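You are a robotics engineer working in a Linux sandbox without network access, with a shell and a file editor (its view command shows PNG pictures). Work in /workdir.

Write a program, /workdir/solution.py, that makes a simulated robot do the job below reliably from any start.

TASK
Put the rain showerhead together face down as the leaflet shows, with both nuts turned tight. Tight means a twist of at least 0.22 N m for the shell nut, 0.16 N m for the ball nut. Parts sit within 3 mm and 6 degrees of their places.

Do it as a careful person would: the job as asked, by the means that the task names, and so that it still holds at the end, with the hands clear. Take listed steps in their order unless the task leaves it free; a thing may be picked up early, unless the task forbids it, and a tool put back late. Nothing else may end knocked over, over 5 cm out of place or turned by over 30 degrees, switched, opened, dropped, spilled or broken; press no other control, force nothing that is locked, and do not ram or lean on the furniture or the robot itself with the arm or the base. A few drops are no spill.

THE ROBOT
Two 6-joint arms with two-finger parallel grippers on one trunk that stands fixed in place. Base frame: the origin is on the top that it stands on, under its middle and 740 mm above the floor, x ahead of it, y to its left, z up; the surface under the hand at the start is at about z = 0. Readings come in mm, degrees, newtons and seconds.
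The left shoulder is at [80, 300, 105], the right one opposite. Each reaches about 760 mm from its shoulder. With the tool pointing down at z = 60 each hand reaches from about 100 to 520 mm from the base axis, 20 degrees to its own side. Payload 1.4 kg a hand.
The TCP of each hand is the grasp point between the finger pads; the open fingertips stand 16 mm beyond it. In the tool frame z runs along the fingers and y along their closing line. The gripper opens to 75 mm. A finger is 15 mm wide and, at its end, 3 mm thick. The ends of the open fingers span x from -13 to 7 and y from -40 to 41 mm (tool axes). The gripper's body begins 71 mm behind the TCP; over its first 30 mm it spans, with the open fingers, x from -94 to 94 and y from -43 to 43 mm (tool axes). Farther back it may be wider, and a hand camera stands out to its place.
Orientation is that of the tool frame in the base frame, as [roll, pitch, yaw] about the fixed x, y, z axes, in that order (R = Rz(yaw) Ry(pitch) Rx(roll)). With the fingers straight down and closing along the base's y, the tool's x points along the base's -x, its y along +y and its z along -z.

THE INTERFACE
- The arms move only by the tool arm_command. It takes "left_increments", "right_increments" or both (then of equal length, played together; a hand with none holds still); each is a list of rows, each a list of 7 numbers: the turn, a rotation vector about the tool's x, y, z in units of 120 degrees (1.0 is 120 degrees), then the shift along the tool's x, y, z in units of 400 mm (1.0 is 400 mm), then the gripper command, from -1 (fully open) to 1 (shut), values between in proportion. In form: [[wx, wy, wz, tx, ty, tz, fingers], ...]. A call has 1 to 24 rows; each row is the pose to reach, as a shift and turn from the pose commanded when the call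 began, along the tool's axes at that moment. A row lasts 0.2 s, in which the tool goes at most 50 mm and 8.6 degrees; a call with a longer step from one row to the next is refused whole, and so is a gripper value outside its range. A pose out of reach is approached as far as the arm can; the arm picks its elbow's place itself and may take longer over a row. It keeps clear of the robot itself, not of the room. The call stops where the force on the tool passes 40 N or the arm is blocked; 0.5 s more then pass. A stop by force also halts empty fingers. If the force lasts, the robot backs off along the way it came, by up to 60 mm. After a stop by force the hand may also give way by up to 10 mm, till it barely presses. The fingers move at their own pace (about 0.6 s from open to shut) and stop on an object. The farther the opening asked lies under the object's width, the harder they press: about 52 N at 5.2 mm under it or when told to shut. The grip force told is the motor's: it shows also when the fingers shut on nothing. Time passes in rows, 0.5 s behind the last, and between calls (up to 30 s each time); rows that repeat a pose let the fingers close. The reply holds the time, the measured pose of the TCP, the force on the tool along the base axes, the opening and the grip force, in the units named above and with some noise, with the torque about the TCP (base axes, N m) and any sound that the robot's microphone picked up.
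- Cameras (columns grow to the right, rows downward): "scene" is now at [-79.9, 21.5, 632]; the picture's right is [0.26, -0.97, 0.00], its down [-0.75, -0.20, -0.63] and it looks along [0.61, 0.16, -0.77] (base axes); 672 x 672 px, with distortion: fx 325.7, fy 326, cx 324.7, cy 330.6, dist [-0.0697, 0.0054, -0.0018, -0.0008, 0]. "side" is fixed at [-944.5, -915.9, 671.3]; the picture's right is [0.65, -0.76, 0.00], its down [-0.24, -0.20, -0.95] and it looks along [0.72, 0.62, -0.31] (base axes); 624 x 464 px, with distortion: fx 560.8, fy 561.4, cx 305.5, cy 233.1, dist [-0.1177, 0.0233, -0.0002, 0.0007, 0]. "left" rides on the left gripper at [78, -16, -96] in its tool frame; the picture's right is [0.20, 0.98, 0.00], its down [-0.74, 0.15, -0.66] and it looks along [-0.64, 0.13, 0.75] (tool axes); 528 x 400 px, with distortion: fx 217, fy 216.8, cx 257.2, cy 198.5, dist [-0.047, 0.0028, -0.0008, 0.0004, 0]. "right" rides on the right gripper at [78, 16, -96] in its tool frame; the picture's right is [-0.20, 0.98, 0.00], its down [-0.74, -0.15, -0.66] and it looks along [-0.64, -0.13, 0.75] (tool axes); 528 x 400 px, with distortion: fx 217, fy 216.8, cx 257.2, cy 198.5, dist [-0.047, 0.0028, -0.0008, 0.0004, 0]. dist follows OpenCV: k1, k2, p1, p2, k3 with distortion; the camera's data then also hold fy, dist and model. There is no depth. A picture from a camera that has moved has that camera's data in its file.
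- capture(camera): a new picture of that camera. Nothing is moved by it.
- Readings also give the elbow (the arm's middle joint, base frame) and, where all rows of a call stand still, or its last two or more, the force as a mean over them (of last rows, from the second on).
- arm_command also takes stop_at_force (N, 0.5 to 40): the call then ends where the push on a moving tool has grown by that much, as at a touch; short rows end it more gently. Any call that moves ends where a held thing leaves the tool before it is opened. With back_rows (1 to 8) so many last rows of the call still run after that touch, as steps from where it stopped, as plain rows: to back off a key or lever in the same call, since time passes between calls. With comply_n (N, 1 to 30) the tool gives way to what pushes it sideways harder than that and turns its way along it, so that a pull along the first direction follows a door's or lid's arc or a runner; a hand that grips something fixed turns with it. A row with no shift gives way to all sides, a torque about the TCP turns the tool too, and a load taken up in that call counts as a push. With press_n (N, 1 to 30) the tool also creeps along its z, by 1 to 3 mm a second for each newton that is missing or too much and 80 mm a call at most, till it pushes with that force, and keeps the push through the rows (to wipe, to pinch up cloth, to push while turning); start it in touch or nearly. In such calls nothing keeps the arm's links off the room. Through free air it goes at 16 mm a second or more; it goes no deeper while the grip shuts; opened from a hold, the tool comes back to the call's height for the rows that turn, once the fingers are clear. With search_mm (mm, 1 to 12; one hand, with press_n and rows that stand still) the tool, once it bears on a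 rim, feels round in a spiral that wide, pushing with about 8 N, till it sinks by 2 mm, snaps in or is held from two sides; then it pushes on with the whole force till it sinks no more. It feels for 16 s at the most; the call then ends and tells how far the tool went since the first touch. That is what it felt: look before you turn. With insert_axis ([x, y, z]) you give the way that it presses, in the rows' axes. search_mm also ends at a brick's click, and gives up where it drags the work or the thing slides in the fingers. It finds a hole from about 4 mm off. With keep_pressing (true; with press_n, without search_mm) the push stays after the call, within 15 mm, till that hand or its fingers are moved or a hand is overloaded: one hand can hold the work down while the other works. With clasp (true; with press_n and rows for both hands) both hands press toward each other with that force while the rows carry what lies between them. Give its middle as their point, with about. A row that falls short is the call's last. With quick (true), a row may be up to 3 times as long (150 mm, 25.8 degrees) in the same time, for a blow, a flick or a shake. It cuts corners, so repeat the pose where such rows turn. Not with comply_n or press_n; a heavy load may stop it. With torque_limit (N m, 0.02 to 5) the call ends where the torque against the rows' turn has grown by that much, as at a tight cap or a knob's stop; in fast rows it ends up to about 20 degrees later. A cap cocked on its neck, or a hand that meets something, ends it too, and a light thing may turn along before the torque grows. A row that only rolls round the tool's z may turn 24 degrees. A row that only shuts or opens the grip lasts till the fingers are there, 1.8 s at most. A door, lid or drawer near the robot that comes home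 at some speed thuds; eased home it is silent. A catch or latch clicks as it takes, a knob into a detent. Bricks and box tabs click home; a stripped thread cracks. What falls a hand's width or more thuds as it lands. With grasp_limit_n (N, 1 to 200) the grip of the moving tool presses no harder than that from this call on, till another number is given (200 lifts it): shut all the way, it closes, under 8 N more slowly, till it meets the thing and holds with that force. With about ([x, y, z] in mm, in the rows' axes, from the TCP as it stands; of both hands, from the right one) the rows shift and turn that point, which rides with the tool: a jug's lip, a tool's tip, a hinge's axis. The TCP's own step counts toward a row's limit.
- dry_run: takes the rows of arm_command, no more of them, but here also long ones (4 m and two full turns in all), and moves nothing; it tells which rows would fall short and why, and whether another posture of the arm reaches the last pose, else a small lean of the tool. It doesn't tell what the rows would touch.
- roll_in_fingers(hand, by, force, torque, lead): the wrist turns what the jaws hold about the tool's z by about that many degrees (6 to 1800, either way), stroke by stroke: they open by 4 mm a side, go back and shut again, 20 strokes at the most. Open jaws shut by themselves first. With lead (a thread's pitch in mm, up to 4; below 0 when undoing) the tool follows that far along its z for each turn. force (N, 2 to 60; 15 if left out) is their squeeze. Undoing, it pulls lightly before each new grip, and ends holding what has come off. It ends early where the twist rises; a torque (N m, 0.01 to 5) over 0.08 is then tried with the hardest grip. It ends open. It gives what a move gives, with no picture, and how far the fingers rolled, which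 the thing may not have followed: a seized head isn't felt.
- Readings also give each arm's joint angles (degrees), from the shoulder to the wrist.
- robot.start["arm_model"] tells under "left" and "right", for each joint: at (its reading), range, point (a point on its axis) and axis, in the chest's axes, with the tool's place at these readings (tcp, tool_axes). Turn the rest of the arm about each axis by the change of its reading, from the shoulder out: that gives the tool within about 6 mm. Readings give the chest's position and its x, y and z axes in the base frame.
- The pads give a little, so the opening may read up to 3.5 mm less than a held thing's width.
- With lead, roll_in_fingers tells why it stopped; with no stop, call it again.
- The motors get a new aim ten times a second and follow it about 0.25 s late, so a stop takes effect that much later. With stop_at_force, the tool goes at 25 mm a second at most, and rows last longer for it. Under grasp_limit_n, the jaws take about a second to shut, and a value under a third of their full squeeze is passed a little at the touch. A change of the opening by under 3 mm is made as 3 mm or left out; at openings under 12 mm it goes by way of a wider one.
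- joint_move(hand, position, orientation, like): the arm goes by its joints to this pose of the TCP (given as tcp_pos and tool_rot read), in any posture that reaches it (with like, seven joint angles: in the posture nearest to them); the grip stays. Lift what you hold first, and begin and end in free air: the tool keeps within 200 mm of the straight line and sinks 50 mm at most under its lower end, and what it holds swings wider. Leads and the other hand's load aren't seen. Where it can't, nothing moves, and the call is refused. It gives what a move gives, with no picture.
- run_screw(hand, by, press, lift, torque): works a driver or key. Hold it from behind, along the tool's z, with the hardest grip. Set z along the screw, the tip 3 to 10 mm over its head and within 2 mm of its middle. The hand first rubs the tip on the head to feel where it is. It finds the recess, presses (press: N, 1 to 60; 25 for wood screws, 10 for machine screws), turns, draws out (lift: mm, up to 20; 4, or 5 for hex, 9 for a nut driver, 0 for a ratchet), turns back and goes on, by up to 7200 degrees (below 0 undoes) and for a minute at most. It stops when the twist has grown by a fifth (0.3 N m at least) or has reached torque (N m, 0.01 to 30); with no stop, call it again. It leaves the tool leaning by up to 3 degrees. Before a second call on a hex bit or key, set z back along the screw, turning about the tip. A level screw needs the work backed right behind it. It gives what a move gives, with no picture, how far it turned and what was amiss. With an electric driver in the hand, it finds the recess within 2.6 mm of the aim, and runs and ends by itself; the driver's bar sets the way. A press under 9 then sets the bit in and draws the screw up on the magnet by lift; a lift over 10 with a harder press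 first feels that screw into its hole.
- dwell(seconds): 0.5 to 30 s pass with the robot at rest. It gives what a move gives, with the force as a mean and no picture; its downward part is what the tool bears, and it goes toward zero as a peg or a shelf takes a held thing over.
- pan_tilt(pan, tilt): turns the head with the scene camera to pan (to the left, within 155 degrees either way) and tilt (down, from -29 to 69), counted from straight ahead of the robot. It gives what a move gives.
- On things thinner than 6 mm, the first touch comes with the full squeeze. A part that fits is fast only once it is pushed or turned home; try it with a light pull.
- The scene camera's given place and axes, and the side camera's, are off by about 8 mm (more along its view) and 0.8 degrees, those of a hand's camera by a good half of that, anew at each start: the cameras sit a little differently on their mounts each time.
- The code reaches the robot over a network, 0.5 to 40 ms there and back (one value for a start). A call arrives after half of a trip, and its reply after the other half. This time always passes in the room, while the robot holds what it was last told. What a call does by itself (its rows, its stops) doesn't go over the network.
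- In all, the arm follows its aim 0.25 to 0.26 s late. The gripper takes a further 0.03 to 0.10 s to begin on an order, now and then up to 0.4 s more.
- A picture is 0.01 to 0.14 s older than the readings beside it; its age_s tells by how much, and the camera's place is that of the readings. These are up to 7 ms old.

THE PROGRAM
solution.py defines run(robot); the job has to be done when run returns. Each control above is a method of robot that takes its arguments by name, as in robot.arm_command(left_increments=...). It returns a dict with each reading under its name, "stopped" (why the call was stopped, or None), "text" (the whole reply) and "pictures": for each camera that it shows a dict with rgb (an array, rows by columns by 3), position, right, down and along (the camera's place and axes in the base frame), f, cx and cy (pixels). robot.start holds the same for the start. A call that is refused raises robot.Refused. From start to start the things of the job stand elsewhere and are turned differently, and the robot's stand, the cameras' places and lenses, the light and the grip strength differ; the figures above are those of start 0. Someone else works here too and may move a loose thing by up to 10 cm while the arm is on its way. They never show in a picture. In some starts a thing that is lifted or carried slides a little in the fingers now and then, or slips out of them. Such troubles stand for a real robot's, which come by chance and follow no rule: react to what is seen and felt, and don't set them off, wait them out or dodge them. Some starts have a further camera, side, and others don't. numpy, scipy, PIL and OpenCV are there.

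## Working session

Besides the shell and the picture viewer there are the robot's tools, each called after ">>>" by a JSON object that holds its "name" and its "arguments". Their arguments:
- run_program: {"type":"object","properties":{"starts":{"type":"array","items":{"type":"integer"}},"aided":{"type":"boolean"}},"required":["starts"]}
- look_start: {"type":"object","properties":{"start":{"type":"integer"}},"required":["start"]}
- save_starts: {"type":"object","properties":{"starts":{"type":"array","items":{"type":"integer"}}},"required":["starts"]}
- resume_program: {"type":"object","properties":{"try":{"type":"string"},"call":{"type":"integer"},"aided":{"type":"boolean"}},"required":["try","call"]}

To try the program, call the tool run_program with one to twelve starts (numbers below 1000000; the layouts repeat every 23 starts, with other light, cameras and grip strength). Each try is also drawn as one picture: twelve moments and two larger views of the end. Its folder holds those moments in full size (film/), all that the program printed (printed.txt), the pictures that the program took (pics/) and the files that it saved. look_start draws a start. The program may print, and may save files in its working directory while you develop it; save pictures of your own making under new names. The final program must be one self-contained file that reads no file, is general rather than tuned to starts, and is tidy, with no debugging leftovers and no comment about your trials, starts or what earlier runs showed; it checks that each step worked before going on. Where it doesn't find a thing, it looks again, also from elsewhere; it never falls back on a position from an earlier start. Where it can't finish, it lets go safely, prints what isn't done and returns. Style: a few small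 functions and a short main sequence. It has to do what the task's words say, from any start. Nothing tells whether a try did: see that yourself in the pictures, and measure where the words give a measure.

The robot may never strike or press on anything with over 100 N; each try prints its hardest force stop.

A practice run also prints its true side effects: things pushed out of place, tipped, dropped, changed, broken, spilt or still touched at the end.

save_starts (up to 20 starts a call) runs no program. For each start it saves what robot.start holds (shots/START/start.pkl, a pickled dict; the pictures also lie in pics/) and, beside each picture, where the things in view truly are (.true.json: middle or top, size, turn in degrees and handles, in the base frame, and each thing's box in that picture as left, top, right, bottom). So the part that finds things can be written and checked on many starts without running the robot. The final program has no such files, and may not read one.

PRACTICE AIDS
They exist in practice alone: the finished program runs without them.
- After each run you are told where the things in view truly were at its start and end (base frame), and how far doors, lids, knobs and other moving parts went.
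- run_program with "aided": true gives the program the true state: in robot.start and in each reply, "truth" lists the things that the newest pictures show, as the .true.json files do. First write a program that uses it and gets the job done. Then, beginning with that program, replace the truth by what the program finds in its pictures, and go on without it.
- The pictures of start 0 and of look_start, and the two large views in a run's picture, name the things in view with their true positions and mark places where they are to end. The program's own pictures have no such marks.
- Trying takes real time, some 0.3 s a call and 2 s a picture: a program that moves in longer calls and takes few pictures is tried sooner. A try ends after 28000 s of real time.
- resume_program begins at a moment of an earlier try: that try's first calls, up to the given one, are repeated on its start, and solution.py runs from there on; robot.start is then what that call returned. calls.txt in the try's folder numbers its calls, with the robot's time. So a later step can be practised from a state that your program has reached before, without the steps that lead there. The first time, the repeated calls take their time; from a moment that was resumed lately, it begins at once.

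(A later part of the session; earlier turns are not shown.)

```bash
cd /workdir && cat src/g_handling.py
```

```text
from f_survey import *

# ---------------------------------------------------------------- handling

# How a part is held: its width there, the height of the fingertips, the force,
# how much wider the fingers open for it, and how far beside its axis they close.
Grip = namedtuple("Grip", "width height force play beside", defaults=(20, 0))
GRIPS = {
    "face plate": Grip(26, 56, 45), "jet ring": Grip(48, 3, 4), "nozzle pad": Grip(12.5, 10.5, 6),
    "spreader disc": Grip(39.7, 5.5, 30), "stem seal": Grip(7, 3.9, 10, 10, 15.4), "back shell": Grip(42, 25, 40),
    "shell nut": Grip(42, 3.5, 50), "flow limiter": Grip(18, 6, 15), "ball seat": Grip(25.8, 2, 10),
    "ball joint": Grip(20.6, 23, 25), "ball nut": Grip(35, 12, 50), "inlet strainer": Grip(19, 9.5, 15),
}
Grasp = namedtuple("Grasp", "cost facing lean arm")
LEANS = (15, 25, 0, 35, 42, 47, 55, -10, -20)    # the first suits best


def other_arm(arm):
    return next(each for each in arm.world.arms if each is not arm)


def awkwardness(arm, T, gap=None, ignore=()):
    """How near the pose is to the joints' ends or to other things; over 100 it won't do."""
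    q = arm.joints_to(T)
    spare = min(spare_travel(q), (q[2] - 12) / 6)
    if spare < 1:
        return 1000 - spare
    room = arm.room(q, gap, [*ignore, *arm.world.arms])
    return 3 * max(8 - spare, 0) + 3 * max(10 - room, 0) + 100 * (room < 0) + abs(q[5]) / 10 + abs(q[4]) / 5


def grasp_pose(part, facing, lean):
    """The tool pose that holds a part, and the point of the tool that lies on its axis."""
    grip = GRIPS[part.name]
    if part.fallen:
        point, pinch = np.maximum(apply(part.pose(), UP * (grip.height + 2)), [-ANY, -ANY, 9]), TIP - 4 * UP
        return pointing(point, facing, lean) @ pose(-pinch), pinch
    pinch = TIP + [lean / 12, grip.beside, 0]
    height = grip.height + (5.7 - abs(pinch[0])) * np.sin(np.radians(abs(lean)))
    T = pointing(apply(part.pose(), UP * height), facing, lean) @ pose(-pinch)
    return raised(T, grip.beside * slope_across(part, T)), pinch


def slope_across(part, T):
    """How steeply a cocked part falls along the closing line of a tool pose."""
    return part.pose()[:3, 2] @ T[:3, 1]


def choose_grasp(part, leans, later):
    """The grasp that suits best, both here and, as later(arm, held) rates it, where the part goes."""
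    world, gap, grasps = part.world, GRIPS[part.name].width + GRIPS[part.name].play, []
    for arm in world.arms:
        way = part.position() - arm.base
        twists = np.arange(-105, 106, 15) + part.fallen * wrap(bearing(part.pose()[:3, 2]) - bearing(way), 15)
        for lean, twist in product(leans, twists) if part.position()[1] * arm.inward < 120 else ():
            T = grasp_pose(part, bearing(way) + twist, lean)[0]
            cost = abs(lean - leans[0]) / 2 + norm(way) / 40 + 30 * (norm(way) > 330 + 4 * lean)
            cost += 15 * sum(norm(difference(T, other)) < 25 for other in world.failed_grasps)
            cost += awkwardness(arm, T, gap, world.assembly() if part.parent else [part])
            slope = slope_across(part, T) - norm(part.pose()[:2, 2]) * bool(GRIPS[part.name].beside)
            cost += abs(slope) * (1000 if part.fallen else 120)
            grasps.append((Grasp(cost, bearing(way) + twist, lean, arm), T))
    best = Grasp(200 + 50 * part.fallen, 0, 0, None)
    for grasp, T in sorted(grasps, key=lambda each: each[0].cost):
        if grasp.cost < best.cost:
            arm = grasp.arm
            cost = grasp.cost + later(arm, inverse(T) @ part.pose())
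            if cost < best.cost and any(arm.clears_body(eased(*stops)) for stops in arm.routes(arm.joints_to(T), 60)):
                best = grasp._replace(cost=cost)
    return best


def landmarks(part):
    """The things near a part by which a camera gets its bearings."""
    if part in part.world.assembly():
        return [each for each in part.world.work() if each is not part]
    others = [each for each in part.world.on_table() if each is not part]
    return sorted(others, key=lambda each: norm(each.position() - part.position()))[:4]


def jostled(world, distance):
    world.plate.loosen([distance, distance, 0, 0, 0, min(distance, 10)])


def sight(arm, part):
    """Finds the part, or what it bears, in the hand's newest picture, about where it is thought to be."""
    world = arm.world
    wanted = world.work() if part is world.plate else [part]
    for slack in (3, 9):
        part.stir(slack, slack / 5, slack / 9, 12)
        if world.observe(arm.picture, arm.camera, wanted) or part.fallen:    # that one was just examined
            return
    if wanted == [part]:
        raise part.doubted("not where it was")
    jostled(world, 35)
    raise Trouble("the work is not where it was")


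def hover(arm, T, part):
    arm.travel(arm.pose_at(arm.lifted(arm.joints_to(T), part.position()[2] + part.shape.height + 45)))


def examine(part, laid, first=True):
    """Looks from two sides at how a part lies, and again if in doubt. If it was laid down, its axis points about that way."""
    def evidence(found):
        return (found.agreement - found.surprise / 150 - 0.4) * len(found.marks) if found and found.colour > 0.5 else 0

    poses, across = lies(part, part.position()), np.zeros(3)
    weights = np.array([6 * (T is poses[0]) + 15 * (T[:2, 2] @ laid[:2] - norm(laid[:2])) for T in poses])
    for _ in range(2):
        part.forget()
        part.reset(poses[0], np.zeros(6))
        _, facing, lean, arm = choose_grasp(part, LEANS, lambda arm, held: 60 * abs(held[1, :3] @ across))
        if not arm:
            raise part.doubted("out of reach")
        view = grasp_pose(part, facing, lean)[0]
        rest(other_arm(arm))
        part.known, arm.fingers, across = True, -1.0, view[:3, 1]
        hover(arm, view, part)
        arm.look(*landmarks(part) * int(arm.q[2] > 55))
        finds = [try_at(arm, part, T, 5) for T in poses]
        weights += [evidence(found) for found in finds]
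    best = weights.argmax()
    if weights[best] < (-10 if first else 10) or not finds[best]:
        raise part.doubted("not where it was")
    adopt(arm, part, poses[best], finds[best])
    if first and weights[best] < 16:
        examine(part, laid, first=False)
    part.upset = part.fallen


def close_on(arm, part, facing, lean):
    T, pinch = grasp_pose(part, facing, lean)
    left = -ANY
    for attempt in range(6):
        if left < 0:
            arm.poise(T, pinch, 6, 0.8)
        left = arm.dip(raised(T, -0.5), pinch)
        if abs(left) < 1.8 + 0.3 * attempt:
            break
    arm.shut(GRIPS[part.name].force)
    if not grips(arm, part):
        raise Trouble(f"the fingers did not close on the {part.name}")


def grips(arm, part):
    return max(GRIPS[part.name].width - 8, 2) < arm.gap < GRIPS[part.name].width + 1.5


def take_hold(part, grasp):
    _, facing, lean, arm = grasp
    grip = GRIPS[part.name]
    rest(other_arm(arm))
    T = grasp_pose(part, facing, lean)[0]
    arm.world.failed_grasps.append(T)
    part.upset = True
    hover(arm, T, part)
    arm.open()
    arm.look(*landmarks(part) * int(arm.q[2] > 55))
    sight(arm, part)
    arm.fingers = 1 - (grip.width + grip.play) / 37.5
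    arm.poise(*grasp_pose(part, facing, lean), 6, 5)
    arm.look()
    sight(arm, part)
    close_on(arm, part, facing, lean)
    arm.world.failed_grasps.pop()
    part.attach(arm)
    arm.load = part
    part.loosen([1, 1, 0.5, 2, 2, 2])
    is_centred(arm, part)
    return arm


def pick(part, grasp):
    arm = take_hold(part, grasp)
    arm.follow(eased(arm.q, arm.lifted(arm.q, arm.T[2, 3] + 35)))
    arm.look()
    check_load(arm)
    return arm


def is_centred(arm, part):
    """Takes in that the fingers have brought the part in line with them and midway between them."""
    axis = part.T[:3, 2]
    part.T = pose(TIP, turn(np.degrees(np.cross(axis, unit(axis * [1, 0, 1]))))) @ pose(-TIP) @ part.T
    grip, across = GRIPS[part.name], part.T[1, :3]
    contact = UP * (grip.height + 3)
    slope = np.r_[across, np.radians(np.cross(contact, across))] / 0.4
    arm.world.learn(part, arm, part.T, np.outer(slope, slope), -slope * (apply(part.T, contact)[1] - grip.beside) / 0.4)


def check_load(arm):
    """Finds in the hand's newest picture how the part sits in the fingers, in which it may have slid."""
    part, world = arm.load, arm.world
    if not grips(arm, part):
        raise Trouble(f"the {part.name} is not in the hand")
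    motions, best, to_beat = carried(inverse(part.T) @ pose(0.7 * TIP)).T, None, 0
    for slack, swings, needed in ((0.3, [0], 0), (2, [0], 0.5), (5, range(-30, 31, 10), 0.62)):
        for motion in (motions[0], motions[2], 2 * motions[4]):
            part.loosen_along(motion * slack)
        found = world.match(arm.picture, arm.camera, part, np.outer(swings, motions[4]))
        if found and found.good and found.agreement > max(needed, to_beat) and found.surprise < 10 and len(found.marks) > 4 * slack:
            best, to_beat = found, found.agreement + 0.08 + 5 / len(found.marks)
        if best is found if best else slack < 5:
            spread = world.spread.copy()
        if not found or to_beat > 0.85:
            break
    world.spread = spread
    part.misses = (part.misses + 1) * bool(found and not best and len(found.marks) > 70)
    if best:
        world.learn(part, arm.camera, best.T, best.information, best.tug)


def overhang(arm):
    """How far the held part reaches below the fingertips."""
    return apply(inverse(arm.load.T), FINGER)[:, 2].min()


def let_go(arm, parent=None):
    part = arm.unload()
    part.attach(parent)
    part.loosen([1, 1, 1.5, 2, 2, 2])
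    arm.open(GRIPS[part.name].width + 0.7 * GRIPS[part.name].play)


def holding(arm, T):
    """The tool pose that has the held part at T, and the point of the tool under the part's middle."""
    return T @ inverse(arm.load.T), arm.load.T[:3, 3]


def best_stance(arm, part, held, place):
    """The cost and the pose in which a part, held like this, is best set down at a place.

    One that has fallen over is left to tip the last degrees by itself: onto its foot, or else ready for another grasp.
    """
    stances, angles = [], (0, 12, 90, 104) if part.fallen else (0,)
    for angle, direction, spin in product(angles, range(-180, 180, 20), (90, -90)[:len(angles)]):
        T = part.shape.resting(place, angle, bearing(arm.base - place) + direction) @ upright(0, spin - bearing(held[1]))
        if angle < 90 or abs(direction) <= 100:
            cost = awkwardness(arm, T @ inverse(held), GRIPS[part.name].width + 15, [part])
            stances.append((cost + 100 * (part.fallen and cost > 100) + angle + abs(direction) / 5 * (angle >= 90), T))
    return min(stances, key=lambda each: each[0])


def set_down(arm, place):
    part = arm.load
    T = best_stance(arm, part, part.T, place)[1]
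    arm.travel(holding(arm, raised(T, 25))[0])
    arm.look()
    check_load(arm)
    arm.poise(*holding(arm, T), 6, 5)
    arm.dip(*holding(arm, T), beyond=2)
    let_go(arm)
    arm.rise(part.shape.height + 45)
    if not part.fallen:
        part.assume(None, part.shape.resting(part.position(), 0, bearing(part.T[:3, 0])), [ANY, ANY, 0.1, 0.05, 0.05, ANY])
        arm.look()
        sight(arm, part)
        part.upset = False


def free_spot(arm, part):
    """The cost and the place of a spot on the table that is free, handy and out of the way."""
    world, radius = arm.world, part.shape.radius
    places = np.array([arm.base + heading(swing) * reach for reach in range(200, 400, 15) for swing in range(-100, 101, 3)])
    room, reaches = np.minimum(clearance(world, places, [part]) - radius, norm(places) - 190), norm(places - arm.base)
    if part is not world.plate:
        room = np.minimum(room, norm(places - WORK_SPOT) - 95 - radius)
    outside = world.beyond_table(places) + radius - 30
    ample, unhandy = (95, np.abs(reaches - 330) / 3) if part.fallen else (55, np.abs(reaches - 280) / 8)
    costs = np.maximum(ample - room, 0) + 1000 * (room < 12) + 2 * np.maximum(outside, 0) + unhandy + norm(places - part.position()) / 60
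    return costs.min(), places[costs.argmin()]


def drag_nearer(part):
    """Draws a part that is too far for a grasp toward an arm, with the shut fingers pressed on its top.

    A wide part is hooked by its bore. A narrow one would tip that way, so it is pressed on its far rim.
    """
    world, wide = part.world, part.shape.radius > 60
    arm = min(world.arms, key=lambda arm: norm(part.position() - arm.base))
    way = part.position() - arm.base
    beyond = unit(way) * (-5 if wide else part.shape.profile[:, 0].max() + 4)

    def touching(lean, roll):
        top = apply(part.pose(), UP * (part.shape.height - 3 * wide)) + beyond
        return pointing(top, bearing(way), lean) @ upright(0, roll) @ pose(-TIP)

    def cost(lean, roll, pull):
        shifts = np.outer([0, 0.25, 0.5, 0.75, 1], pull)
        scraping = max(part.shape.radius + 15 - clearance(world, part.position() + shifts[1:], [part]).min(), 0)
        return max(awkwardness(arm, pose(shift) @ touching(lean, roll), 0, [part]) for shift in shifts) + lean / 2 + 2 * scraping

    pulls = [heading(bearing(way) + aside) * -np.clip(norm(way) - 625, 60, 160) for aside in (0, 12, -12, 25, -25)]
    *stance, pull = min(product(range(45, 80 if wide else 70, 5), (-90, 90), pulls), key=lambda each: cost(*each))
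    if cost(*stance, pull) > 500:
        raise Trouble(f"the {part.name} is out of reach")
    rest(other_arm(arm))
    rest(arm)
    arm.shut(20)
    hover(arm, touching(*stance), part)
    arm.look()
    sight(arm, part)
    T = touching(*stance)
    arm.poise(T, TIP, 10, 2)
    arm.dip(T, TIP, beyond=1)
    arm.bear_down([arm.q, *[arm.joints_to(pose(pull * share) @ T) for share in np.linspace(0, 1, 20) ** 1.5]], 4)
    arm.relax()
    arm.rise(part.shape.height + 45)
    rest(arm)
    part.forget()
    part.upset |= not wide
    search(world)


def move(part, spots):
    """Moves a part on the table; spots gives each arm's cost and place for it."""
    def later(arm, held):
        return spots[arm][0] + best_stance(arm, part, held, spots[arm][1])[0]

    grasp = choose_grasp(part, LEANS + (-30, -36) * part.fallen, later)
    if not grasp.arm:
        raise part.doubted("out of reach") if part.fallen else Trouble(f"the {part.name} is out of reach")
    set_down(pick(part, grasp), spots[grasp.arm][1])


def put_aside(part):
    move(part, {arm: free_spot(arm, part) for arm in part.world.arms})


def make_ready(part):
    """Makes sure that a part on the table is within reach and has not fallen over."""
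    laid = UP
    for _ in range(7):
        if not part.known:
            raise Trouble(f"the {part.name} is nowhere to be seen")
        if min(norm(part.position() - base) for base in BASES.values()) > 675:
            drag_nearer(part)
        elif part.upset and part.name in TILTS and not part.parent:
            examine(part, laid)
            if part.fallen:
                put_aside(part)
                laid = part.pose()[:3, 2]
        else:
            return
    raise Trouble(f"the {part.name} can't be got hold of")
```

```bash
cd /workdir && cat src/f_survey.py
```

```text
from e_arm import *

# ---------------------------------------------------------- finding things

FROM_BASE = np.min([norm(TABLE - base) for base in BASES.values()], axis=0)
WORK_SPOT = np.array([230.0, 0.0, 0.0])    # both hands reach it from straight above

# The share of its marks that has to agree before a patch is taken for the part.
PROOF = {"face plate": 0.44, "jet ring": 0.56, "spreader disc": 0.64, "back shell": 0.7,
         "shell nut": 0.7, "ball seat": 0.68, "ball joint": 0.55, "ball nut": 0.65, "inlet strainer": 0.48}

# How far a part may be tilted after a fall: cocked on something, on its side or upside down.
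TILTS = {"spreader disc": (9, 18), "back shell": (9, 18), "flow limiter": (90, 180), "ball seat": (90,),
         "ball joint": (95,), "ball nut": (90, 180), "inlet strainer": (66, 90, 180)}

# Outlooks for a hand's camera: the arm's swing and the hand's twist toward the middle, its lean and its reach.
NEAR_OUTLOOKS = [(15, 20, 0, 230), (40, -40, 5, 230), (25, 50, 20, 260), (-5, -25, 15, 270)]
FAR_OUTLOOKS = [(-30, 0, 10, 200), (-70, 0, 10, 200), (-70, 80, 0, 190), (-20, 95, 0, 190), (5, 0, 30, 340),
                (50, 50, 0, 200), (50, -95, 0, 190), (0, -95, 0, 190)]


class Head(Body):
    """The head with the scene camera."""

    def __init__(self, world, robot):
        super().__init__(world, np.eye(4), np.zeros(6))
        self.robot, self.camera = robot, Body(world, np.eye(4), [6, 6, 10, 0.6, 0.6, 0.6], self)

    def pan(self, angle):
        self.robot.pan_tilt(pan=angle, tilt=52)

    def look(self, *parts):
        data = self.robot.capture(camera="scene")["pictures"]["scene"]
        self.reset(camera_pose(data), [1, 1, 1, 0.1, 0.1, 0.1])
        self.picture = Picture(data)
        return self.world.observe(self.picture, self.camera, parts)


def calibrate_mount(arm):
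    """Finds how the camera sits on the hand from the outline of the fingers, held up against the room."""
    facing = 15 * arm.inward
    arm.follow(eased(arm.q, joints_for(pointing(heading(facing) * 230 + UP * 330, facing, 65))))
    for depths in (np.arange(-18, 19, 3), [0]):
        arm.look()
        expected, H = arm.seen_from(arm.camera)
        spread = H @ arm.world.spread @ H.T
        marks = mirrored(FINGER_EDGES + np.eye(7)[1] * arm.gap / 2)
        tries = [arm.picture.slide(raised(expected, depth), marks, spread) for depth in depths]
        found = arm.picture.refine(max(tries, key=lambda each: each[1])[0], marks, expected, spread)
        if found.agreement > 0.6:
            arm.world.learn(arm, arm.camera, found.T, found.information, found.tug)


def ring_mean(image, inner, outer):
    reach = int(outer / CELL) + 1
    distance = np.hypot(*np.mgrid[-reach:reach + 1, -reach:reach + 1]) * CELL
    kernel = ramp(distance, outer + 1.5, outer - 1.5) * ramp(distance, inner - 2, inner + 1)
    return cv2.filter2D(np.float32(image), -1, kernel / kernel.sum())


def clearance(world, places, but=()):
    """How far places on the table are from the nearest thing."""
    things = FIXTURES + [(*part.position()[:2], part.shape.radius, 0) for part in world.parts
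                         if part.known and part.parent is None and part not in but]
    distances = [norm(places[..., :2] - [x, y]) - radius for x, y, radius, _ in things]
    return np.min([*distances, world.before_backdrop(places)], axis=0)


def is_vacant(part, places):
    """Whether a part may lie at these places. After a fall it may lie over smaller ones, or close beside a pad."""
    if not part.upset:
        return clearance(part.world, places) > part.shape.radius / 3
    others = [each for each in part.world.parts if each.shape.radius < part.shape.radius - 30 or each.shape.slab and not part.shape.slab]
    return (clearance(part.world, places, others) > 4) & (part.world.before_backdrop(places) > 18)


def patches(eye, part):
    """The likeliest places for a part, with a score: patches of its size and colour with bare table round them."""
    picture, shape = eye.picture, part.shape
    height = min(0.7 * shape.height, 20) if shape.radius < 30 else 7
    points = apply(inverse(eye.camera.pose()), TABLE.reshape(-1, 3) + UP * height)
    shown = (picture.shows(points) & (norm(points) < (3 + shape.radius / 75) * picture.focal[0])).reshape(FROM_BASE.shape)
    pixels = picture.project(points).reshape(*shown.shape, 2)
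    _, saturation, value = cv2.split(cv2.cvtColor(sample(picture.soft, pixels), cv2.COLOR_RGB2HSV))
    level = np.median(np.r_[value[shown & (FROM_BASE < 500) & (TABLE[..., 0] > 100)], 60])
    grey, bright = ramp(saturation, 0.3, 0.15) * shown, ramp(value / level, 1.4, 1.9)
    bare = grey * (1 - bright)
    if shape.colour == "black":
        like = ramp(value * ring_mean(bare, 30, 50) / (ring_mean(value * bare, 30, 50) + 0.01), 0.97, 0.8) * bare
    elif shape.colour:
        like = picture.likeness(shape.colour, pixels) * shown
    else:
        like = np.maximum(bright, ramp(sample(picture.slope, pixels) / level, 0.04, 0.1)) * cv2.erode(grey, np.ones((3, 3)))
        like *= cv2.dilate(bright * grey, np.ones((int(shape.radius / 2) | 1,) * 2))
    rim = shape.radius + 4 + height * 0.8
    inside = ring_mean(like, shape.profile[:, 0].min() * (height < 10), 24 if shape.slab else shape.radius)
    around = ring_mean(bare * (1 - like), rim, rim + 12) / np.maximum(ring_mean(shown, rim, rim + 12), 0.7)
    score = np.minimum(inside, 0.5 + inside / 3) * ramp(around, 0.3, 1) * (FROM_BASE < 870)
    peaks = (score == ndimage.maximum_filter(score, int(shape.radius / CELL) + 9)) & (score > 0.25)
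    peaks[peaks] = shown[peaks] & is_vacant(part, TABLE[peaks])
    peaks[peaks] = eye.world.in_sight(TABLE[peaks] + UP * height, eye.camera.position())
    best = np.argsort(-score[peaks])[:8 if shape.slab else 4]
    return zip(score[peaks][best], TABLE[peaks][best])


def lies(part, place):
    """The poses in which a part may lie at a place."""
    return [part.shape.resting(place, angle, direction) for angle in (0, *TILTS.get(part.name, ()) * part.upset)
            for direction in range(0, 360, max(540 // (angle % 180 or 1), 10))]


def leeway(T):
    """How uncertain the height and the tilt are of a part that lies like this."""
    return 4 if 1 < tilt(T) < 45 else 0.05


def try_at(eye, part, T, slack=2):
    """Fits a part that is not found yet to the picture, as lying about at T."""
    period, loose = part.shape.period, max(leeway(T), 1)
    part.reset(inverse(eye.camera.pose()) @ T, np.zeros(6), eye.camera)
    part.stir(slack + part.shape.radius / 12, loose, loose, period or 5)
    part.loosen_along(np.r_[inverse(part.T)[:3, 3] * 0.015, 0, 0, 0])
    part.known = True
    yaws = np.arange(0, period or 1, 12) - period / 2
    found = part.world.match(eye.picture, eye.camera, part, np.outer(yaws, np.eye(6)[5]))
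    part.forget()
    return found


def adopt(eye, part, T, found):
    """Takes the part to be where it was found, lying like T."""
    seen = eye.camera.pose() @ found.T
    part.reset(part.shape.resting(apply(seen, part.shape.middle), round(tilt(T)), bearing(seen[:3, 1]) - 90), np.zeros(6))
    part.stir(50, leeway(T) * 2, leeway(T), 20)
    part.world.learn(part, eye.camera, found.T, found.information, found.tug)
    part.known, part.fallen = bool(is_vacant(part, part.position())), bool(tilt(T) > 45)


def discover(eye):
    """Looks in the eye's newest picture for the parts that are not found yet."""
    world, finds = eye.world, []
    for name, part in {part.name: part for part in world.missing()}.items():
        for score, place in patches(eye, part):
            doubts = sum(name == other and norm(place - where) < 25 for other, where in world.doubts)
            astray = ramp(world.beyond_table(place), 80, 160)
            needed = PROOF.get(name, 0.55) + max(0.65 - score, 0) / 2 + 0.1 * (doubts + astray)
            for T in lies(part, place):
                found = try_at(eye, part, T)
                if found and found.colour > 0.5 and len(found.marks) > 0.45 * len(part.shape.marks):
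                    finds.append((found.agreement - needed - (0.08 + 0.2 * astray) * (tilt(T) > 1), name, T, found))
    for merit, name, T, found in sorted(finds, key=lambda each: -each[0]):
        part = next((part for part in world.missing() if part.name == name), None)
        if merit > 0 and part and is_vacant(part, apply(eye.camera.pose() @ found.T, part.shape.middle)):
            adopt(eye, part, T, found)


def is_absent(eye, part):
    """Whether the eye's newest picture shows the part's place, but not the part."""
    found = eye.world.match(eye.picture, eye.camera, part)
    return bool(found) and not found.good and found.agreement < 0.5 and len(found.marks) > 0.45 * len(part.shape.marks)


def account_for(arm, seen, unseen):
    """If a hand's camera misses most parts, the arm is out. A loose part that it misses twice is not there."""
    world, absent = arm.world, [part for part in unseen if is_absent(arm, part)]
    if not seen or len(absent) > len(seen):
        arm.regain_bearings(unseen, 0.7)
        return
    for part in seen + absent:
        part.misses = (part.misses + 1) * (part in absent)
        if part.misses > 1 and not (world.done and part in world.work()):
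            part.doubted("not there")


def scan(eye):
    """Takes a picture, gets its bearings from the parts that it knows, and looks for the others."""
    def order(part):
        return part.shape.colour not in HUES, part.name == "nozzle pad", norm(part.position() - eye.camera.position())

    known = [part for part in eye.world.on_table() if order(part)[2] < 520 or isinstance(eye, Head) and not order(part)[0]]
    seen = eye.look(*sorted(known, key=order))
    if isinstance(eye, Arm):
        account_for(eye, seen, sorted(set(known) - set(seen), key=order))
    discover(eye)


def scan_from_head(world, pans=(5, 45, -35)):
    for pan in pans:
        if world.missing():
            world.head.pan(pan)
            scan(world.head)


def scan_from_hand(arm, swing, twist, lean, reach):
    arm.fingers = -1.0
    arm.travel(pointing(arm.base + heading(swing * arm.inward) * reach + UP * 150, (swing + twist) * arm.inward, lean))
    scan(arm)


def map_backdrop(head):
    """Maps where the leaflet and the wall rise from the table: they are bright, and far larger than any part."""
    head.pan(0)
    head.look(*[part for part in head.world.parts if part.known and part.shape.colour in HUES])
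    pixels = head.picture.project(apply(inverse(head.camera.pose()), TABLE.reshape(-1, 3)))
    value = sample(head.picture.soft, pixels.reshape(*FROM_BASE.shape, 2)).max(2)
    between_arms = (TABLE[..., 0] > 300) & (np.abs(TABLE[..., 1]) < 0.8 * TABLE[..., 0])
    level = np.median(value[norm(TABLE - WORK_SPOT) < 250])
    bright = ring_mean((value > 1.6 * level) & between_arms & (clearance(head.world, TABLE) > 8), 0, 9) > 0.5
    bright = cv2.morphologyEx(np.uint8(ndimage.binary_fill_holes(bright)), cv2.MORPH_OPEN, cv2.getStructuringElement(cv2.MORPH_ELLIPSE, (11, 11)))
    _, labels, sizes, _ = cv2.connectedComponentsWithStats(bright)
    tall = (bright > 0) & (sizes[labels, cv2.CC_STAT_AREA] > (180 / CELL) ** 2)
    head.world.backdrop = CELL * (ndimage.distance_transform_edt(~tall) - ndimage.distance_transform_edt(tall))


def search(world):
    """Looks from more and more places till every part is found."""
    for arm in world.arms:
        rest(arm)
    scan_from_head(world)
    for arm in world.arms:
        for outlook in FAR_OUTLOOKS + NEAR_OUTLOOKS:
            if world.missing():
                scan_from_hand(arm, *outlook)
                scan_from_head(world, [-35 * arm.inward])
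        rest(arm)


def survey(world):
    """Finds the parts, and by them how far the arms' readings are out."""
    starts = [arm.robot.start[arm.hand + "_tcp_pos"] for arm in world.arms]
    for arm in world.arms:
        arm.set_aim(arm.q - [0, 4, 0, 0, 0, 0])
        calibrate_mount(arm)
        rest(arm)
    scan_from_head(world)
    for arm in world.arms:
        for outlook in NEAR_OUTLOOKS:
            scan_from_hand(arm, *outlook)
        rest(arm)
    search(world)
    map_backdrop(world.head)
    corners = [part.position() for part in world.parts if part.known] + starts + list(BASES.values())
    world.table = ConvexHull(np.array(corners)[:, :2]).equations
```

```bash
cd /workdir && cat src/d_world.py
```

```text
from c_vision import *

# ------------------------------------------------- what is known, and how well
# One Kalman filter holds the arms' errors, the cameras' mounts and the parts' poses.

CELL = 3.0
TABLE = np.moveaxis(np.mgrid[-90:930:CELL, -870:990:CELL, 0:1][..., 0], 0, 2)


class Trouble(Exception):
    """A step did not work out."""


def carried(T):
    """Takes a small shift and turn from T's own axes to those of its parent."""
    R = T[:3, :3]
    A = np.kron(np.eye(2), R)
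    A[:3, 3:] = np.radians(np.cross(T[:3, 3], R.T).T)
    return A


class Body:
    """Something whose pose T is counted from its parent: the room, a hand or the plate."""

    def __init__(self, world, T, sigmas, parent=None):
        self.world, self.T, self.parent = world, T, parent
        self.slot = world.add(self, sigmas)

    def pose(self):
        return self.parent.pose() @ self.T if self.parent else self.T

    def position(self):
        return self.pose()[:3, 3]

    def hangs_from(self, other):
        return self.parent is other or bool(self.parent and self.parent.hangs_from(other))

    def adjust(self, change):
        """Corrects the pose; gives how its unknowns are counted from there."""
        step = nudged(np.eye(4), change)
        self.T = self.T @ step
        return carried(inverse(step))

    def freedom(self):
        return np.eye(6)

    def motions(self):
        """How the body moves in the room with each unknown of the filter."""
        J = self.parent.motions() if self.parent else np.zeros((6, len(self.world.spread)))
        J[:, self.slot] += carried(self.pose()) @ self.freedom()
        return J

    def seen_from(self, other=None):
        """Its pose as counted from another body, and how that changes with each unknown."""
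        T, J = self.pose(), self.motions()
        if other is None:
            return T, carried(inverse(T)) @ J
        return inverse(other.pose()) @ T, carried(inverse(T)) @ (J - other.motions())

    def loosen(self, sigmas):
        self.world.spread[self.slot, self.slot] += np.diag(np.square(sigmas))

    def loosen_along(self, change):
        self.world.spread[self.slot, self.slot] += np.outer(change, change)

    def reset(self, T, sigmas, parent=None):
        self.T, self.parent = T, parent
        self.world.spread[self.slot] = self.world.spread[:, self.slot] = 0
        self.loosen(sigmas)

    def attach(self, parent):
        F = np.eye(len(self.world.spread))
        self.T, F[self.slot] = self.seen_from(parent)
        self.parent, self.world.spread = parent, F @ self.world.spread @ F.T

    def assume(self, other, T, sigmas):
        """Takes in that the body is at T from the other, within sigmas along and about its own axes."""
        self.world.learn(self, other, T, np.diag(np.asarray(sigmas, float) ** -2))


class Part(Body):
    def __init__(self, world, name):
        super().__init__(world, np.eye(4), np.zeros(6))
        self.name, self.shape, self.known = name, SHAPES[name], False
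        self.upset = self.fallen = False    # whether it may have fallen over, and whether it has
        self.misses = 0                     # how often in a row it was not seen at its place
        self.left_at = np.full(3, ANY)      # where a hand last had it

    def position(self):
        return apply(self.pose(), self.shape.middle) - self.shape.middle

    def stir(self, sideways, upward, askew, turned):
        """Loosens the pose along and about the room's axes."""
        axes = np.kron(np.eye(2), self.pose()[:3, :3])
        turned *= bool(self.shape.period) or abs(axes[2, 2]) < 0.7
        for axis, sigma in zip(axes, (sideways, sideways, upward, askew, askew, turned)):
            self.loosen_along(axis * sigma)

    def forget(self):
        self.known, self.fallen, self.misses = False, False, 0
        self.reset(self.pose(), np.zeros(6))

    def doubted(self, why):
        """Forgets the part, distrusts the place where it was thought to be, and gives the trouble to raise."""
        self.world.doubts.append((self.name, self.position()))
        self.forget()
        return Trouble(f"the {self.name} is {why}")

    def squash(self):
        """By what share of its width a rubber part is pressed in by the hand that holds it."""
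        if self.parent not in self.world.arms:
            return 0.0
        return {"jet ring": max(47.4 - self.parent.gap, 0) / 78, "nozzle pad": self.parent.squeeze / 111}.get(self.name, 0.0)

    def squashed(self, marks):
        """The marks as the fingers, which close along y, press them out of shape."""
        across = self.T[1, :3]
        return marks - np.outer((marks[:, :3] - self.shape.middle) @ across * self.squash(), np.r_[across, 0, 0, 0, 0])


class World:
    def __init__(self):
        self.bodies, self.spread = [], np.zeros((0, 0))
        self.arms, self.done, self.doubts, self.failed_grasps = [], [], [], []
        self.parts = [Part(self, name) for name in SHAPES for _ in range(6 if name == "nozzle pad" else 1)]
        self.plate, self.head, self.table = self.parts[0], None, None
        self.backdrop = 1000 - TABLE[..., 0]

    def before_backdrop(self, places):
        """How far places lie in front of the foot of the leaflet and the wall."""
        cells = np.moveaxis((places - TABLE[0, 0])[..., :2] / CELL + 0.5, -1, 0).astype(int)
        return self.backdrop.flat[np.ravel_multi_index(cells, self.backdrop.shape, mode="clip")]

    def beyond_table(self, places):
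        """How far places lie outside the stretch of table on which the parts were laid out."""
        return 0 if self.table is None else (places[..., :2] @ self.table[:, :2].T + self.table[:, 2]).max(-1)

    def assembly(self):
        return [self.plate] + [part for part in self.parts if part.parent is self.plate]

    def work(self):
        """The plate and the parts that are done, the plainest to see first."""
        return sorted([self.plate, *self.done], key=lambda part: "shell" not in part.name)

    def on_table(self):
        return [self.work()[0] if part is self.plate else part for part in self.parts if part.known and not part.parent]

    def missing(self):
        return [part for part in self.parts if not part.known]

    def add(self, body, sigmas):
        self.bodies.append(body)
        self.spread = block_diag(self.spread, np.diag(np.square(sigmas)))
        return slice(len(self.spread) - len(sigmas), len(self.spread))

    def learn(self, body, other, T, information, tug=0):
        """Takes in that the body was found at T as counted from the other."""
        done = np.zeros(len(self.spread))
        for rounds_left in (2, 1, 0):
            expected, H = body.seen_from(other)
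            gain = self.spread @ H.T @ np.linalg.inv(np.eye(6) + information @ H @ self.spread @ H.T)
            change = gain @ (information @ (difference(expected, T) + H @ done) + tug) - done
            settled = np.abs(change).max() < 0.7 or not rounds_left
            spread = self.spread - settled * gain @ information @ (H @ self.spread)
            F = block_diag(*[each.adjust(change[each.slot]) for each in self.bodies])
            self.spread, done = F @ (spread + spread.T) @ F.T / 2, F @ (done + change)
            if settled:
                break

    def solids(self):
        solids = [(part.pose(), part.shape) for part in self.parts if part.known]
        for arm in self.arms:
            solids += [(arm.pose() @ pose([0, side * arm.gap / 2, 0]), FINGERS[side]) for side in FINGERS]
            solids += [(arm.pose(), PALM), (np.eye(4), arm.links())]
        return solids

    def in_sight(self, points, eye, screens=()):
        free = np.ones(len(points), bool)
        for T, solid in [*self.solids(), *screens]:
            if free.any():
                free[free] = ~solid.hides(*(apply(inverse(T), p) for p in (points[free], eye)))
        return free

    def showing(self, picture, camera, part, T):
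        """The marks and the surface points that show of a part at T from the camera."""
        marks, points = part.shape.outline(inverse(T)[:3, 3]), part.shape.points
        screens = [(self.plate.pose(), RIBS)] * (self.plate.known and part is not self.plate)
        both = apply(T, np.vstack([marks[:, :3], points]))
        free = picture.shows(both) & self.in_sight(apply(camera.pose(), both), camera.position(), screens)
        return part.squashed(marks[free[:len(marks)]]), points[free[len(marks):]]

    def match(self, picture, camera, part, guesses=((0,) * 6,)):
        """Fits the part to the picture near where it is expected; None if too little of it shows."""
        expected, H = part.seen_from(camera)
        spread, shape, tries = H @ self.spread @ H.T, part.shape, []
        if not picture.shows(apply(expected, [shape.middle]), -shape.radius / 2)[0]:
            return None
        for T in [nudged(expected, guess) for guess in guesses]:
            marks, surface = self.showing(picture, camera, part, T)
            if len(marks) >= 14:
                tries.append((*picture.slide(T, marks, spread, shape.colour, surface), marks, surface))
        if not tries:
            return None
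        T, _, marks, surface = max(tries, key=lambda each: each[1])
        found = picture.refine(T, marks, expected, spread)
        if shape.period == 60 and spread[5, 5] > 25:
            T = max((found.T @ upright(0, yaw) for yaw in np.arange(-30, 30, 1.2)), key=lambda T: picture.agreement(T, shape.marks))
            turned = self.showing(picture, camera, part, T)[0]
            found = picture.refine(T, turned, expected, spread) if len(turned) >= 14 else found
        depth = np.r_[inverse(found.T)[:3, 3] * (0.002 + part.squash() / 5), 0, 0, 0]
        blur = np.eye(6) + found.information @ np.outer(depth, depth)
        found.information, found.tug = np.linalg.solve(blur, found.information), np.linalg.solve(blur, found.tug)
        found.colour = 1.0
        if shape.colour and len(surface):
            found.colour = picture.likeness(shape.colour, picture.project(apply(found.T, surface))[None]).mean()
        window = np.sqrt(np.trace(spread[:3, :3]))
        proven = found.agreement > 0.4 + 0.02 * min(window, 6) and len(found.marks) > min(1.8 * window, 40)
        likely = found.surprise < min(2 * (found.agreement - 0.3) * len(found.marks), 25)
        found.good = proven and likely and found.colour > 0.5
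        return found

    def observe(self, picture, camera, parts, guesses=((0,) * 6,)):
        """Learns from each of the parts that the picture shows where expected, and gives those."""
        seen = []
        for part in parts:
            found = self.match(picture, camera, part, guesses)
            if found and found.good:
                self.learn(part, camera, found.T, found.information, found.tug)
                seen.append(part)
        return seen
```

```bash
cd /workdir && cat src/h_assembly.py
```

```text
from g_handling import *

# ---------------------------------------------------------------- assembly

# The height of a part's underside where it meets its place, where it is let go and where it is home,
# the part that it is centred on there, how far from the axis that is, a nut's torque,
# and how much higher the part may be let go: fingertips that meet a rim leave it to sink the last bit.
Step = namedtuple("Step", "name mouth release seat host beside torque short", defaults=("face plate", 0, 0, 1.5))
STEPS = [
    Step("jet ring", 76, 8, 3, short=4.5),
    *[Step("nozzle pad", 9, 3, 3, beside=48)] * 6,
    Step("spreader disc", 75, 11.5, 11.5),
    Step("stem seal", 76, 74, 26),
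    Step("back shell", 55.5, 13.5, 13.5),
    Step("shell nut", 76, 54.5, 48.5, torque=0.22),
    Step("flow limiter", 76, 68, 68, short=4),
    Step("ball seat", 80, 76, 76, "flow limiter"),
    Step("ball joint", 86, 82, 82, "ball seat"),
    Step("ball nut", 121, 72, 67, "ball joint", torque=0.16),
    Step("inlet strainer", 121, 113, 113, "ball joint"),
]


def place_at(world, step, turned, height):
    """The pose of a step's part with its underside at that height."""
    T = world.plate.pose() @ upright(UP * height, turned) @ pose([step.beside, 0, 0])
    host = next(part for part in world.parts if part.name == step.host)
    if host is not world.plate and height > step.mouth - 30:
        T[:2, 3] = apply(host.pose(), UP * host.shape.height)[:2]
    return T


def free_turns(world, step):
    if step.beside:
        taken = [bearing(part.T[:3, 3]) for part in world.done if part.name == step.name]
        return [turned for turned in range(0, 360, 60) if all(abs(wrap(turned - other)) > 30 for other in taken)]
    return range(0, 360, SHAPES[step.name].period or 20)


def placing_cost(arm, part, held, step, turned):
    """How awkward it is to bring a part, held like this, to its place. Beside the stem, hand and view have to clear it."""
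    world, costs = arm.world, []
    view = [(30, 6 * arm.inward, -20, 14), (50, 10 * arm.inward, -50, 10)]
    balls = np.vstack([gripper_balls(12, arm.inward), gripper_balls(26, arm.inward), view])
    for height in (step.mouth + 15, step.seat):
        T = place_at(world, step, turned, height) @ inverse(held)
        centres = apply(inverse(world.plate.pose()) @ T, balls[:, :3])
        overlap = np.maximum(balls[:, 3] + 5 - np.maximum(norm(centres[:, :2]) - 13, centres[:, 2] - 76), 0) * bool(step.beside)
        costs.append(awkwardness(arm, T, 30, [part, *world.assembly()]) + 15 * overlap[:-2].max() + 2 * overlap[-2:].max())
    return max(costs)


def best_turn(arm, part, held, step):
    """The cost and the turn on the plate at which a part, held like this, is best brought to its place."""
    return min((placing_cost(arm, part, held, step, turned), turned) for turned in free_turns(arm.world, step))


def fetch(part, step):
    """Takes the part in a grasp that suits its place, by way of a handier spot if need be; gives the arm."""
    for limit in (75, 100, 130):
        grasp = choose_grasp(part, (15, 25, 0, 35, -10), lambda arm, held: best_turn(arm, part, held, step)[0])
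        if grasp.cost < limit:
            return pick(part, grasp)
        put_aside(part)
    raise Trouble(f"there is no way to hold the {part.name}")


def watch(helper, height):
    """Points the idle hand's camera, past its open fingers, at the work and at what the other hand holds to it."""
    world, held = helper.world, other_arm(helper).load
    centre = world.plate.position() * [1, 1, 0]
    points = apply(held.pose(), held.shape.points) if held else circle(22, height)[:, :3] + centre

    def view(distance, direction):
        eye = centre - heading(direction * helper.inward) * distance + UP * (128 + 0.4 * height)
        T = pointing(eye, (direction - 36) * helper.inward, 38) @ pose(-helper.camera.T[:3, 3])
        cramped = 10 * max(25 - helper.room(helper.joints_to(T), 75), 0) + awkwardness(helper, T, 75)
        return distance + cramped - 200 * world.in_sight(points, eye).mean(), T

    helper.fingers = -1.0
    helper.travel(min((view(*each) for each in product(range(220, 381, 20), (70, 85, 100, 115))), key=lambda each: each[0])[1])


def look_at_work(arm, distance=0.3):
    """Looks with both hands at the work, which may have shifted about that far, and at what is held to it."""
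    world, helper = arm.world, other_arm(arm)
    main, *details = world.work()
    for slack in (distance, 8):
        jostled(world, slack)
        seeing = [each for each in (arm, helper) if each.look(main)]
        if seeing:
            break
    else:
        jostled(world, 35)
        raise Trouble("the work is not where it was")
    seeing = [each for each in (arm, helper) if each in seeing or each.regain_bearings([main], 0.55)]
    for each in seeing:
        world.observe(each.picture, each.camera, details)
    if arm.load:
        check_load(arm)
        world.observe(helper.picture, helper.camera, [arm.load] * (helper in seeing))


def insert(arm, step, turned):
    """Brings the held part to the mouth of its place and a little way in."""
    world, part = arm.world, arm.load
    depth, hover = min(step.mouth - step.release, 7), 6 if step.beside else 4
    enough = max(0.4 * depth, 1.15)
    for attempt in range(7):
        if attempt and arm.gap < 20 and overhang(arm) < enough:
            raise Trouble(f"the {part.name} sits too high in the fingers")
        if placing_cost(arm, part, part.T, step, turned) > 140:
            raise Trouble(f"the {part.name} has turned in the fingers")
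        arm.poise(*holding(arm, place_at(world, step, turned, step.mouth)), hover, 3)
        look_at_work(arm)
        aside = pose(heading(144 * attempt) * 0.8 * (attempt > 1))
        T, point = holding(arm, aside @ place_at(world, step, turned, step.mouth))
        arm.poise(T, point, hover, 0.25)
        felt = -arm.dip(T, point, beyond=depth + 2)
        if felt < 0.6 * depth:
            felt = -arm.press(T, point, 6)
        part.loosen([0.3, 0.3, 0.5, 1.5, 1.5, 1])
        look_at_work(arm, 0.7)
        T = part.seen_from(world.plate)[0]
        if felt > enough and step.mouth - T[2, 3] > 0.6 * depth - 1.2 and tilt(T) < 8 and not part.misses:
            return
    raise Trouble(f"the {part.name} would not go in")


def slide_home(arm, step, turned):
    """Takes the held part down to where it is let go."""
    def at(height):
        return holding(arm, place_at(arm.world, step, turned, height))

    if arm.height_over(*at(step.release)) > 18:
        arm.straight(at(step.release + 11)[0], 8, free=False)
        look_at_work(arm, 1.5)
    for force in (7, 11, 15):
        if arm.height_over(*at(step.release)) > 1:
            arm.straight(at(step.release)[0], 5, free=False)
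        if arm.press(*at(step.release), force) < step.short:
            return
        arm.load.loosen([0.3, 0.3, 0.5, 1, 1, 1])
        look_at_work(arm, 1.5)


def nearest_place(step, T, height):
    """Counted from the plate: the step's place that is nearest to T, at that height."""
    turned = bearing(T[:3, 0])
    return upright(UP * height, turned - wrap(turned, 60)) @ pose([step.beside, 0, 0])


def misfit(part, step):
    """How far the part is beside its place, how far over its seat and how far askew."""
    T = part.seen_from(part.world.plate)[0]
    place = nearest_place(step, T, step.seat)
    return norm((T - place)[:2, 3]), (T - place)[2, 3], norm(difference(place, T)[3:]) if part.shape.period else tilt(T)


def has_entered(part, step):
    beside, above, _ = misfit(part, step)
    return part.known and beside < 3.5 and tilt(part.pose()) < 15 and above < step.mouth - step.seat - (step.name != "stem seal")


def is_home(part, step):
    beside, above, askew = misfit(part, step)
    return part.known and beside < 3 and abs(above) < 2.2 and askew < 5.5


def is_stuck(part, step):
    """Whether a part has stopped short of its seat, or of the height from which it is pushed or screwed there."""
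    if step.torque or step.name == "stem seal":
        return misfit(part, step)[1] > step.release - step.seat + 2.2
    return not is_home(part, step)


def resting_places(world, step):
    """Counted from the plate: where a step's part may be, at home or stuck on its way, level or cocked."""
    shape, turns = SHAPES[step.name], free_turns(world, step) if step.beside else [0]
    for height, turned in product(np.arange(step.seat, step.mouth + 2, 3), turns):
        level = nearest_place(step, upright(0, turned), height)
        yield level
        for angle, count, lowest in ((9, 4, step.seat + 5), (24, 8, max(step.mouth - 9, step.seat + 5))):
            for k in range(count if height > lowest and not shape.period else 0):
                yield level @ pose(shape.middle, turn(heading(360 * k / count) * angle)) @ pose(-shape.middle)


def foot_shows(arm):
    """From 0 to 1: how well the hand's newest picture shows the brass foot of the stem."""
    T = arm.world.plate.seen_from(arm.camera)[0]
    foot = apply(T @ upright(0, bearing(inverse(T)[:3, 3])), circle(13, 6.5, span=90)[:, :3])
    return arm.picture.likeness("brass", arm.picture.project(foot)[None]).mean()


def find_in_place(part, step):
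    """Looks in the hands' newest pictures for the part: where it was let go, at its place and on the way there."""
    world = part.world

    def fits(T):
        sigmas = np.array([0.6, 0.6, 0.8, 1.5, 1.5, 16 if part.shape.period == 60 else 1.5])
        part.reset(T, sigmas * (1 + tilt(T) / 12), world.plate)
        return [(arm, found) for arm in world.arms for found in [world.match(arm.picture, arm.camera, part)] if found]

    def merit(T):
        finds = [found for _, found in fits(T)]
        agreeing = sum(found.good * (found.agreement - found.surprise / 150) * len(found.marks) for found in finds)
        return agreeing / (10 + sum(len(found.marks) for found in finds)) - tilt(T) / 250

    places = [*resting_places(world, step), *[part.T] * (part.known and part.parent is world.plate)]
    if part.name == "jet ring" and sum(map(foot_shows, world.arms)) > 0.8:    # its empty recess looks much like it
        places = [T for T in places if T[2, 3] > step.seat + 10]
    part.known = True
    best = max(places, key=merit)
    if merit(best) < 0.43:
        part.forget()
        raise Trouble(f"the {part.name} is not at its place")
    for arm, found in fits(best):
        if found.good:
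            world.learn(part, arm.camera, found.T, found.information, found.tug)


def inspect(arm, part, step):
    """Backs off from a part on the plate and sees where it has come to rest."""
    arm.rise(part.position()[2] + part.shape.height + 35)
    look_at_work(arm, 1.5)
    find_in_place(part, step)


def put_on(part, step):
    world = part.world
    arm = fetch(part, step)
    turned = best_turn(arm, part, part.T, step)[1]
    arm.travel(holding(arm, place_at(world, step, turned, max(step.mouth + 15, 30 if step.beside else 90)))[0])
    watch(other_arm(arm), step.mouth)
    world.plate.loosen([0, 0, 0, 0, 0, 12 * (len(world.done) < 2)])
    look_at_work(arm, 1)
    insert(arm, step, turned)
    if step.mouth - step.release > 2:
        slide_home(arm, step, turned)
    let_go(arm, world.plate)
    inspect(arm, part, step)


def ease_home(part, step):
    """Takes hold again of a part that has stuck on its way, and brings it down."""
    grasp = choose_grasp(part, (15, 25, 0), lambda arm, held: 0)
    if not grasp.arm:
        raise Trouble(f"the {part.name} is out of reach")
    arm = take_hold(part, grasp)
    watch(other_arm(arm), step.mouth)
    look_at_work(arm, 1.5)
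    slide_home(arm, step, bearing(nearest_place(step, part.seen_from(part.world.plate)[0], 0)[:3, 0]))
    let_go(arm, part.world.plate)
    inspect(arm, part, step)


def over_stem(arm, twist, height):
    """The tool pose that points straight down the stem, with the fingertips at that height."""
    centre = arm.world.plate.position() * [1, 1, 0]
    return pointing(centre + UP * height, bearing(centre - arm.base) + twist) @ pose(-TIP)


def come_over_stem(world, gap, twist, height):
    """Brings the nearer hand over the stem, with the fingers that far apart, and gives it."""
    arm = min(world.arms, key=lambda arm: norm((arm.position() - world.plate.position())[:2]))
    rest(other_arm(arm))
    arm.rise(height + 15)
    arm.fingers = 1 - gap / 37.5
    arm.travel(over_stem(arm, twist, height))
    return arm


def push_seal(seal, step):
    """Pushes the tight seal down the stem with a fingertip on either side."""
    arm = come_over_stem(seal.world, 29, 0, 95)
    watch(other_arm(arm), step.mouth)
    for force in (22, 30):
        look_at_work(arm, 1)
        arm.poise(over_stem(arm, 0, seal.T[2, 3] + 8), TIP, 5, 0.5)
        T = over_stem(arm, 0, step.seat + 8)
        arm.straight(T, 5, free=False)
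        left = arm.press(T, TIP, force)
        seal.reset(pose(UP * (step.seat + max(left, 0))), [0.3, 0.3, 2, 3, 3, 0], seal.parent)
        if left < 1:
            break
    arm.open(50)
    inspect(arm, seal, step)


def turning(arm, twist, height):
    """The joint angles on the way round the stem to that twist."""
    start = wrap(bearing(-arm.pose()[:3, 0]) - bearing(arm.world.plate.position() - arm.base))
    return [arm.joints_to(over_stem(arm, each, height)) for each in np.linspace(start, twist, int(abs(twist - start) / 10) + 2)]


def wring(arm, twist, height, force):
    """Turns the hand round the stem while it presses down; gives the torque that it meets."""
    path = turning(arm, twist, height)
    arm.bear_down(path, force)
    return (path[-1] - arm.q)[5] * STIFFNESS[5] - WRIST_DRAG


def screw(nut, step):
    """Turns the nut home and tight, stroke by stroke. Pressed on the table, the work holds against it."""
    world, grip, torques = nut.world, GRIPS[nut.name], [0]
    arm = come_over_stem(world, grip.width + grip.play, 0, step.mouth + 10)
    for force in [12] * 9 + [20] * 3:
        arm.follow(turning(arm, 100, max(nut.T[2, 3] + grip.height + 7, apply(arm.pose(), TIP)[2])))
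        jostled(world, 2.5)
        if not arm.look(nut, *world.done):
            raise Trouble(f"the {nut.name} is out of sight")
        close_on(arm, nut, bearing(world.plate.position() - arm.base) + 100, 0)
        for twist in (35, -30, -100):
            if min(torques[-2:]) < step.torque:
                torques.append(wring(arm, twist, nut.T[2, 3] + grip.height, force))
        arm.relax()
        arm.open(grip.width + grip.play)
        nut.reset(pose(UP * max(nut.T[2, 3] - 0.7, step.seat)), [0.2, 0.2, 0.7, 0.5, 0.5, 0], world.plate)
        if min(torques[-2:]) >= step.torque:
            arm.rise(step.mouth + 30)
            arm.follow(turning(arm, 0, step.mouth + 15))
            watch(other_arm(arm), step.mouth)
            jostled(world, 5)
            return inspect(arm, nut, step)
    raise Trouble(f"the {nut.name} does not get tight")


def next_part(world, step):
    return min((part for part in world.parts if part.name == step.name and part not in world.done),
               key=lambda part: (not part.known, norm(part.position() - WORK_SPOT)))


def fit(part, step):
    world = part.world
    make_ready(part)
    if not has_entered(part, step):
        put_on(part, step)
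    elif is_stuck(part, step):
        ease_home(part, step)
    if has_entered(part, step) and not is_stuck(part, step):
        if part.name == "stem seal":
            push_seal(part, step)
        elif step.torque:
            screw(part, step)
    if not is_home(part, step):
        raise Trouble(f"the {part.name} does not sit right")
    seat = upright(UP * step.seat, bearing(part.T[:3, 0])) @ pose([step.beside, 0, 0])
    part.assume(world.plate, seat, [0.4, 0.4 + step.beside, 0.3, 0.5, 0.5, ANY])
    world.done.append(part)
    if part.name == "back shell":
        world.plate.shape = face_plate(covered=True)


def set_up(world):
    """Clears the work spot and brings the face plate there."""
    plate = world.plate
    make_ready(plate)
    if norm(plate.position() - WORK_SPOT) > (55 if world.done else 30) and not any("nut" in part.name for part in world.assembly()):
        for part in world.parts[1:]:
            if not part.parent and norm(part.position() - WORK_SPOT) < 95 + part.shape.radius:
                make_ready(part)
                put_aside(part)
        move(plate, {arm: (0, WORK_SPOT) for arm in world.arms})


def empty_hand(arm, step):
    """Leaves what the hand holds on its place or on the table, and withdraws."""
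    world = arm.world
    if arm.load and not grips(arm, arm.load):
        arm.unload().forget()
    if arm.load and arm.load.name == step.name and has_entered(arm.load, step):
        let_go(arm, world.plate)
    if not arm.load:
        arm.open(arm.gap + 12)
    arm.rise(160 if norm((arm.position() - world.plate.position())[:2]) < 80 else 70)
    if arm.load:
        set_down(arm, free_spot(arm, arm.load)[1])
    rest(arm)


def empty_hands(world, step):
    """Gives whether both hands are empty and clear. One that can't get away tries again after the other."""
    waiting = sorted(world.arms, key=lambda arm: bool(arm.load))
    for arm in waiting * 3:
        with suppress(Trouble):
            if arm in waiting:
                empty_hand(arm, step)
                waiting.remove(arm)
    return not waiting


def recover(world, step):
    """Empties both hands and finds whatever has gone astray."""
    if not empty_hands(world, step):
        raise Trouble("the hands are not clear")
    if world.done:
        world.head.pan(0)
        world.head.look(max(world.assembly(), key=lambda part: part.shape.radius + min(part.position()[2], 20)))
    scan_from_head(world)
    lost = [part for part in world.parts if part.name == step.name and part not in world.done
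            and (part.parent or part.fallen or not part.known) and norm((part.left_at - world.plate.position())[:2]) < 100]
    if lost and world.plate.known and norm(world.plate.position() - WORK_SPOT) < 80:
        for arm in world.arms:
            watch(arm, step.mouth)
        with suppress(Trouble):
            look_at_work(arm, 2)
            find_in_place(lost[0], step)
    search(world)


def carry_out(world, step):
    for attempt in range(9):
        try:
            if attempt:
                recover(world, step)
            if world.table is None:
                survey(world)
            set_up(world)
            fit(next_part(world, step), step)
            return True
        except (Trouble, world.head.robot.Refused) as trouble:
            print(f"{step.name}: {trouble}")
    return False


def run(robot):
    world = World()
    world.head = Head(world, robot)
    world.arms = [Arm(world, robot, hand) for hand in BASES]
    for index, step in enumerate(STEPS):
        if not carry_out(world, step):
            print("Not fitted:", ", ".join(step.name for step in STEPS[index:]))
            break
    if not empty_hands(world, step):
        print("The hands are not clear.")
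```

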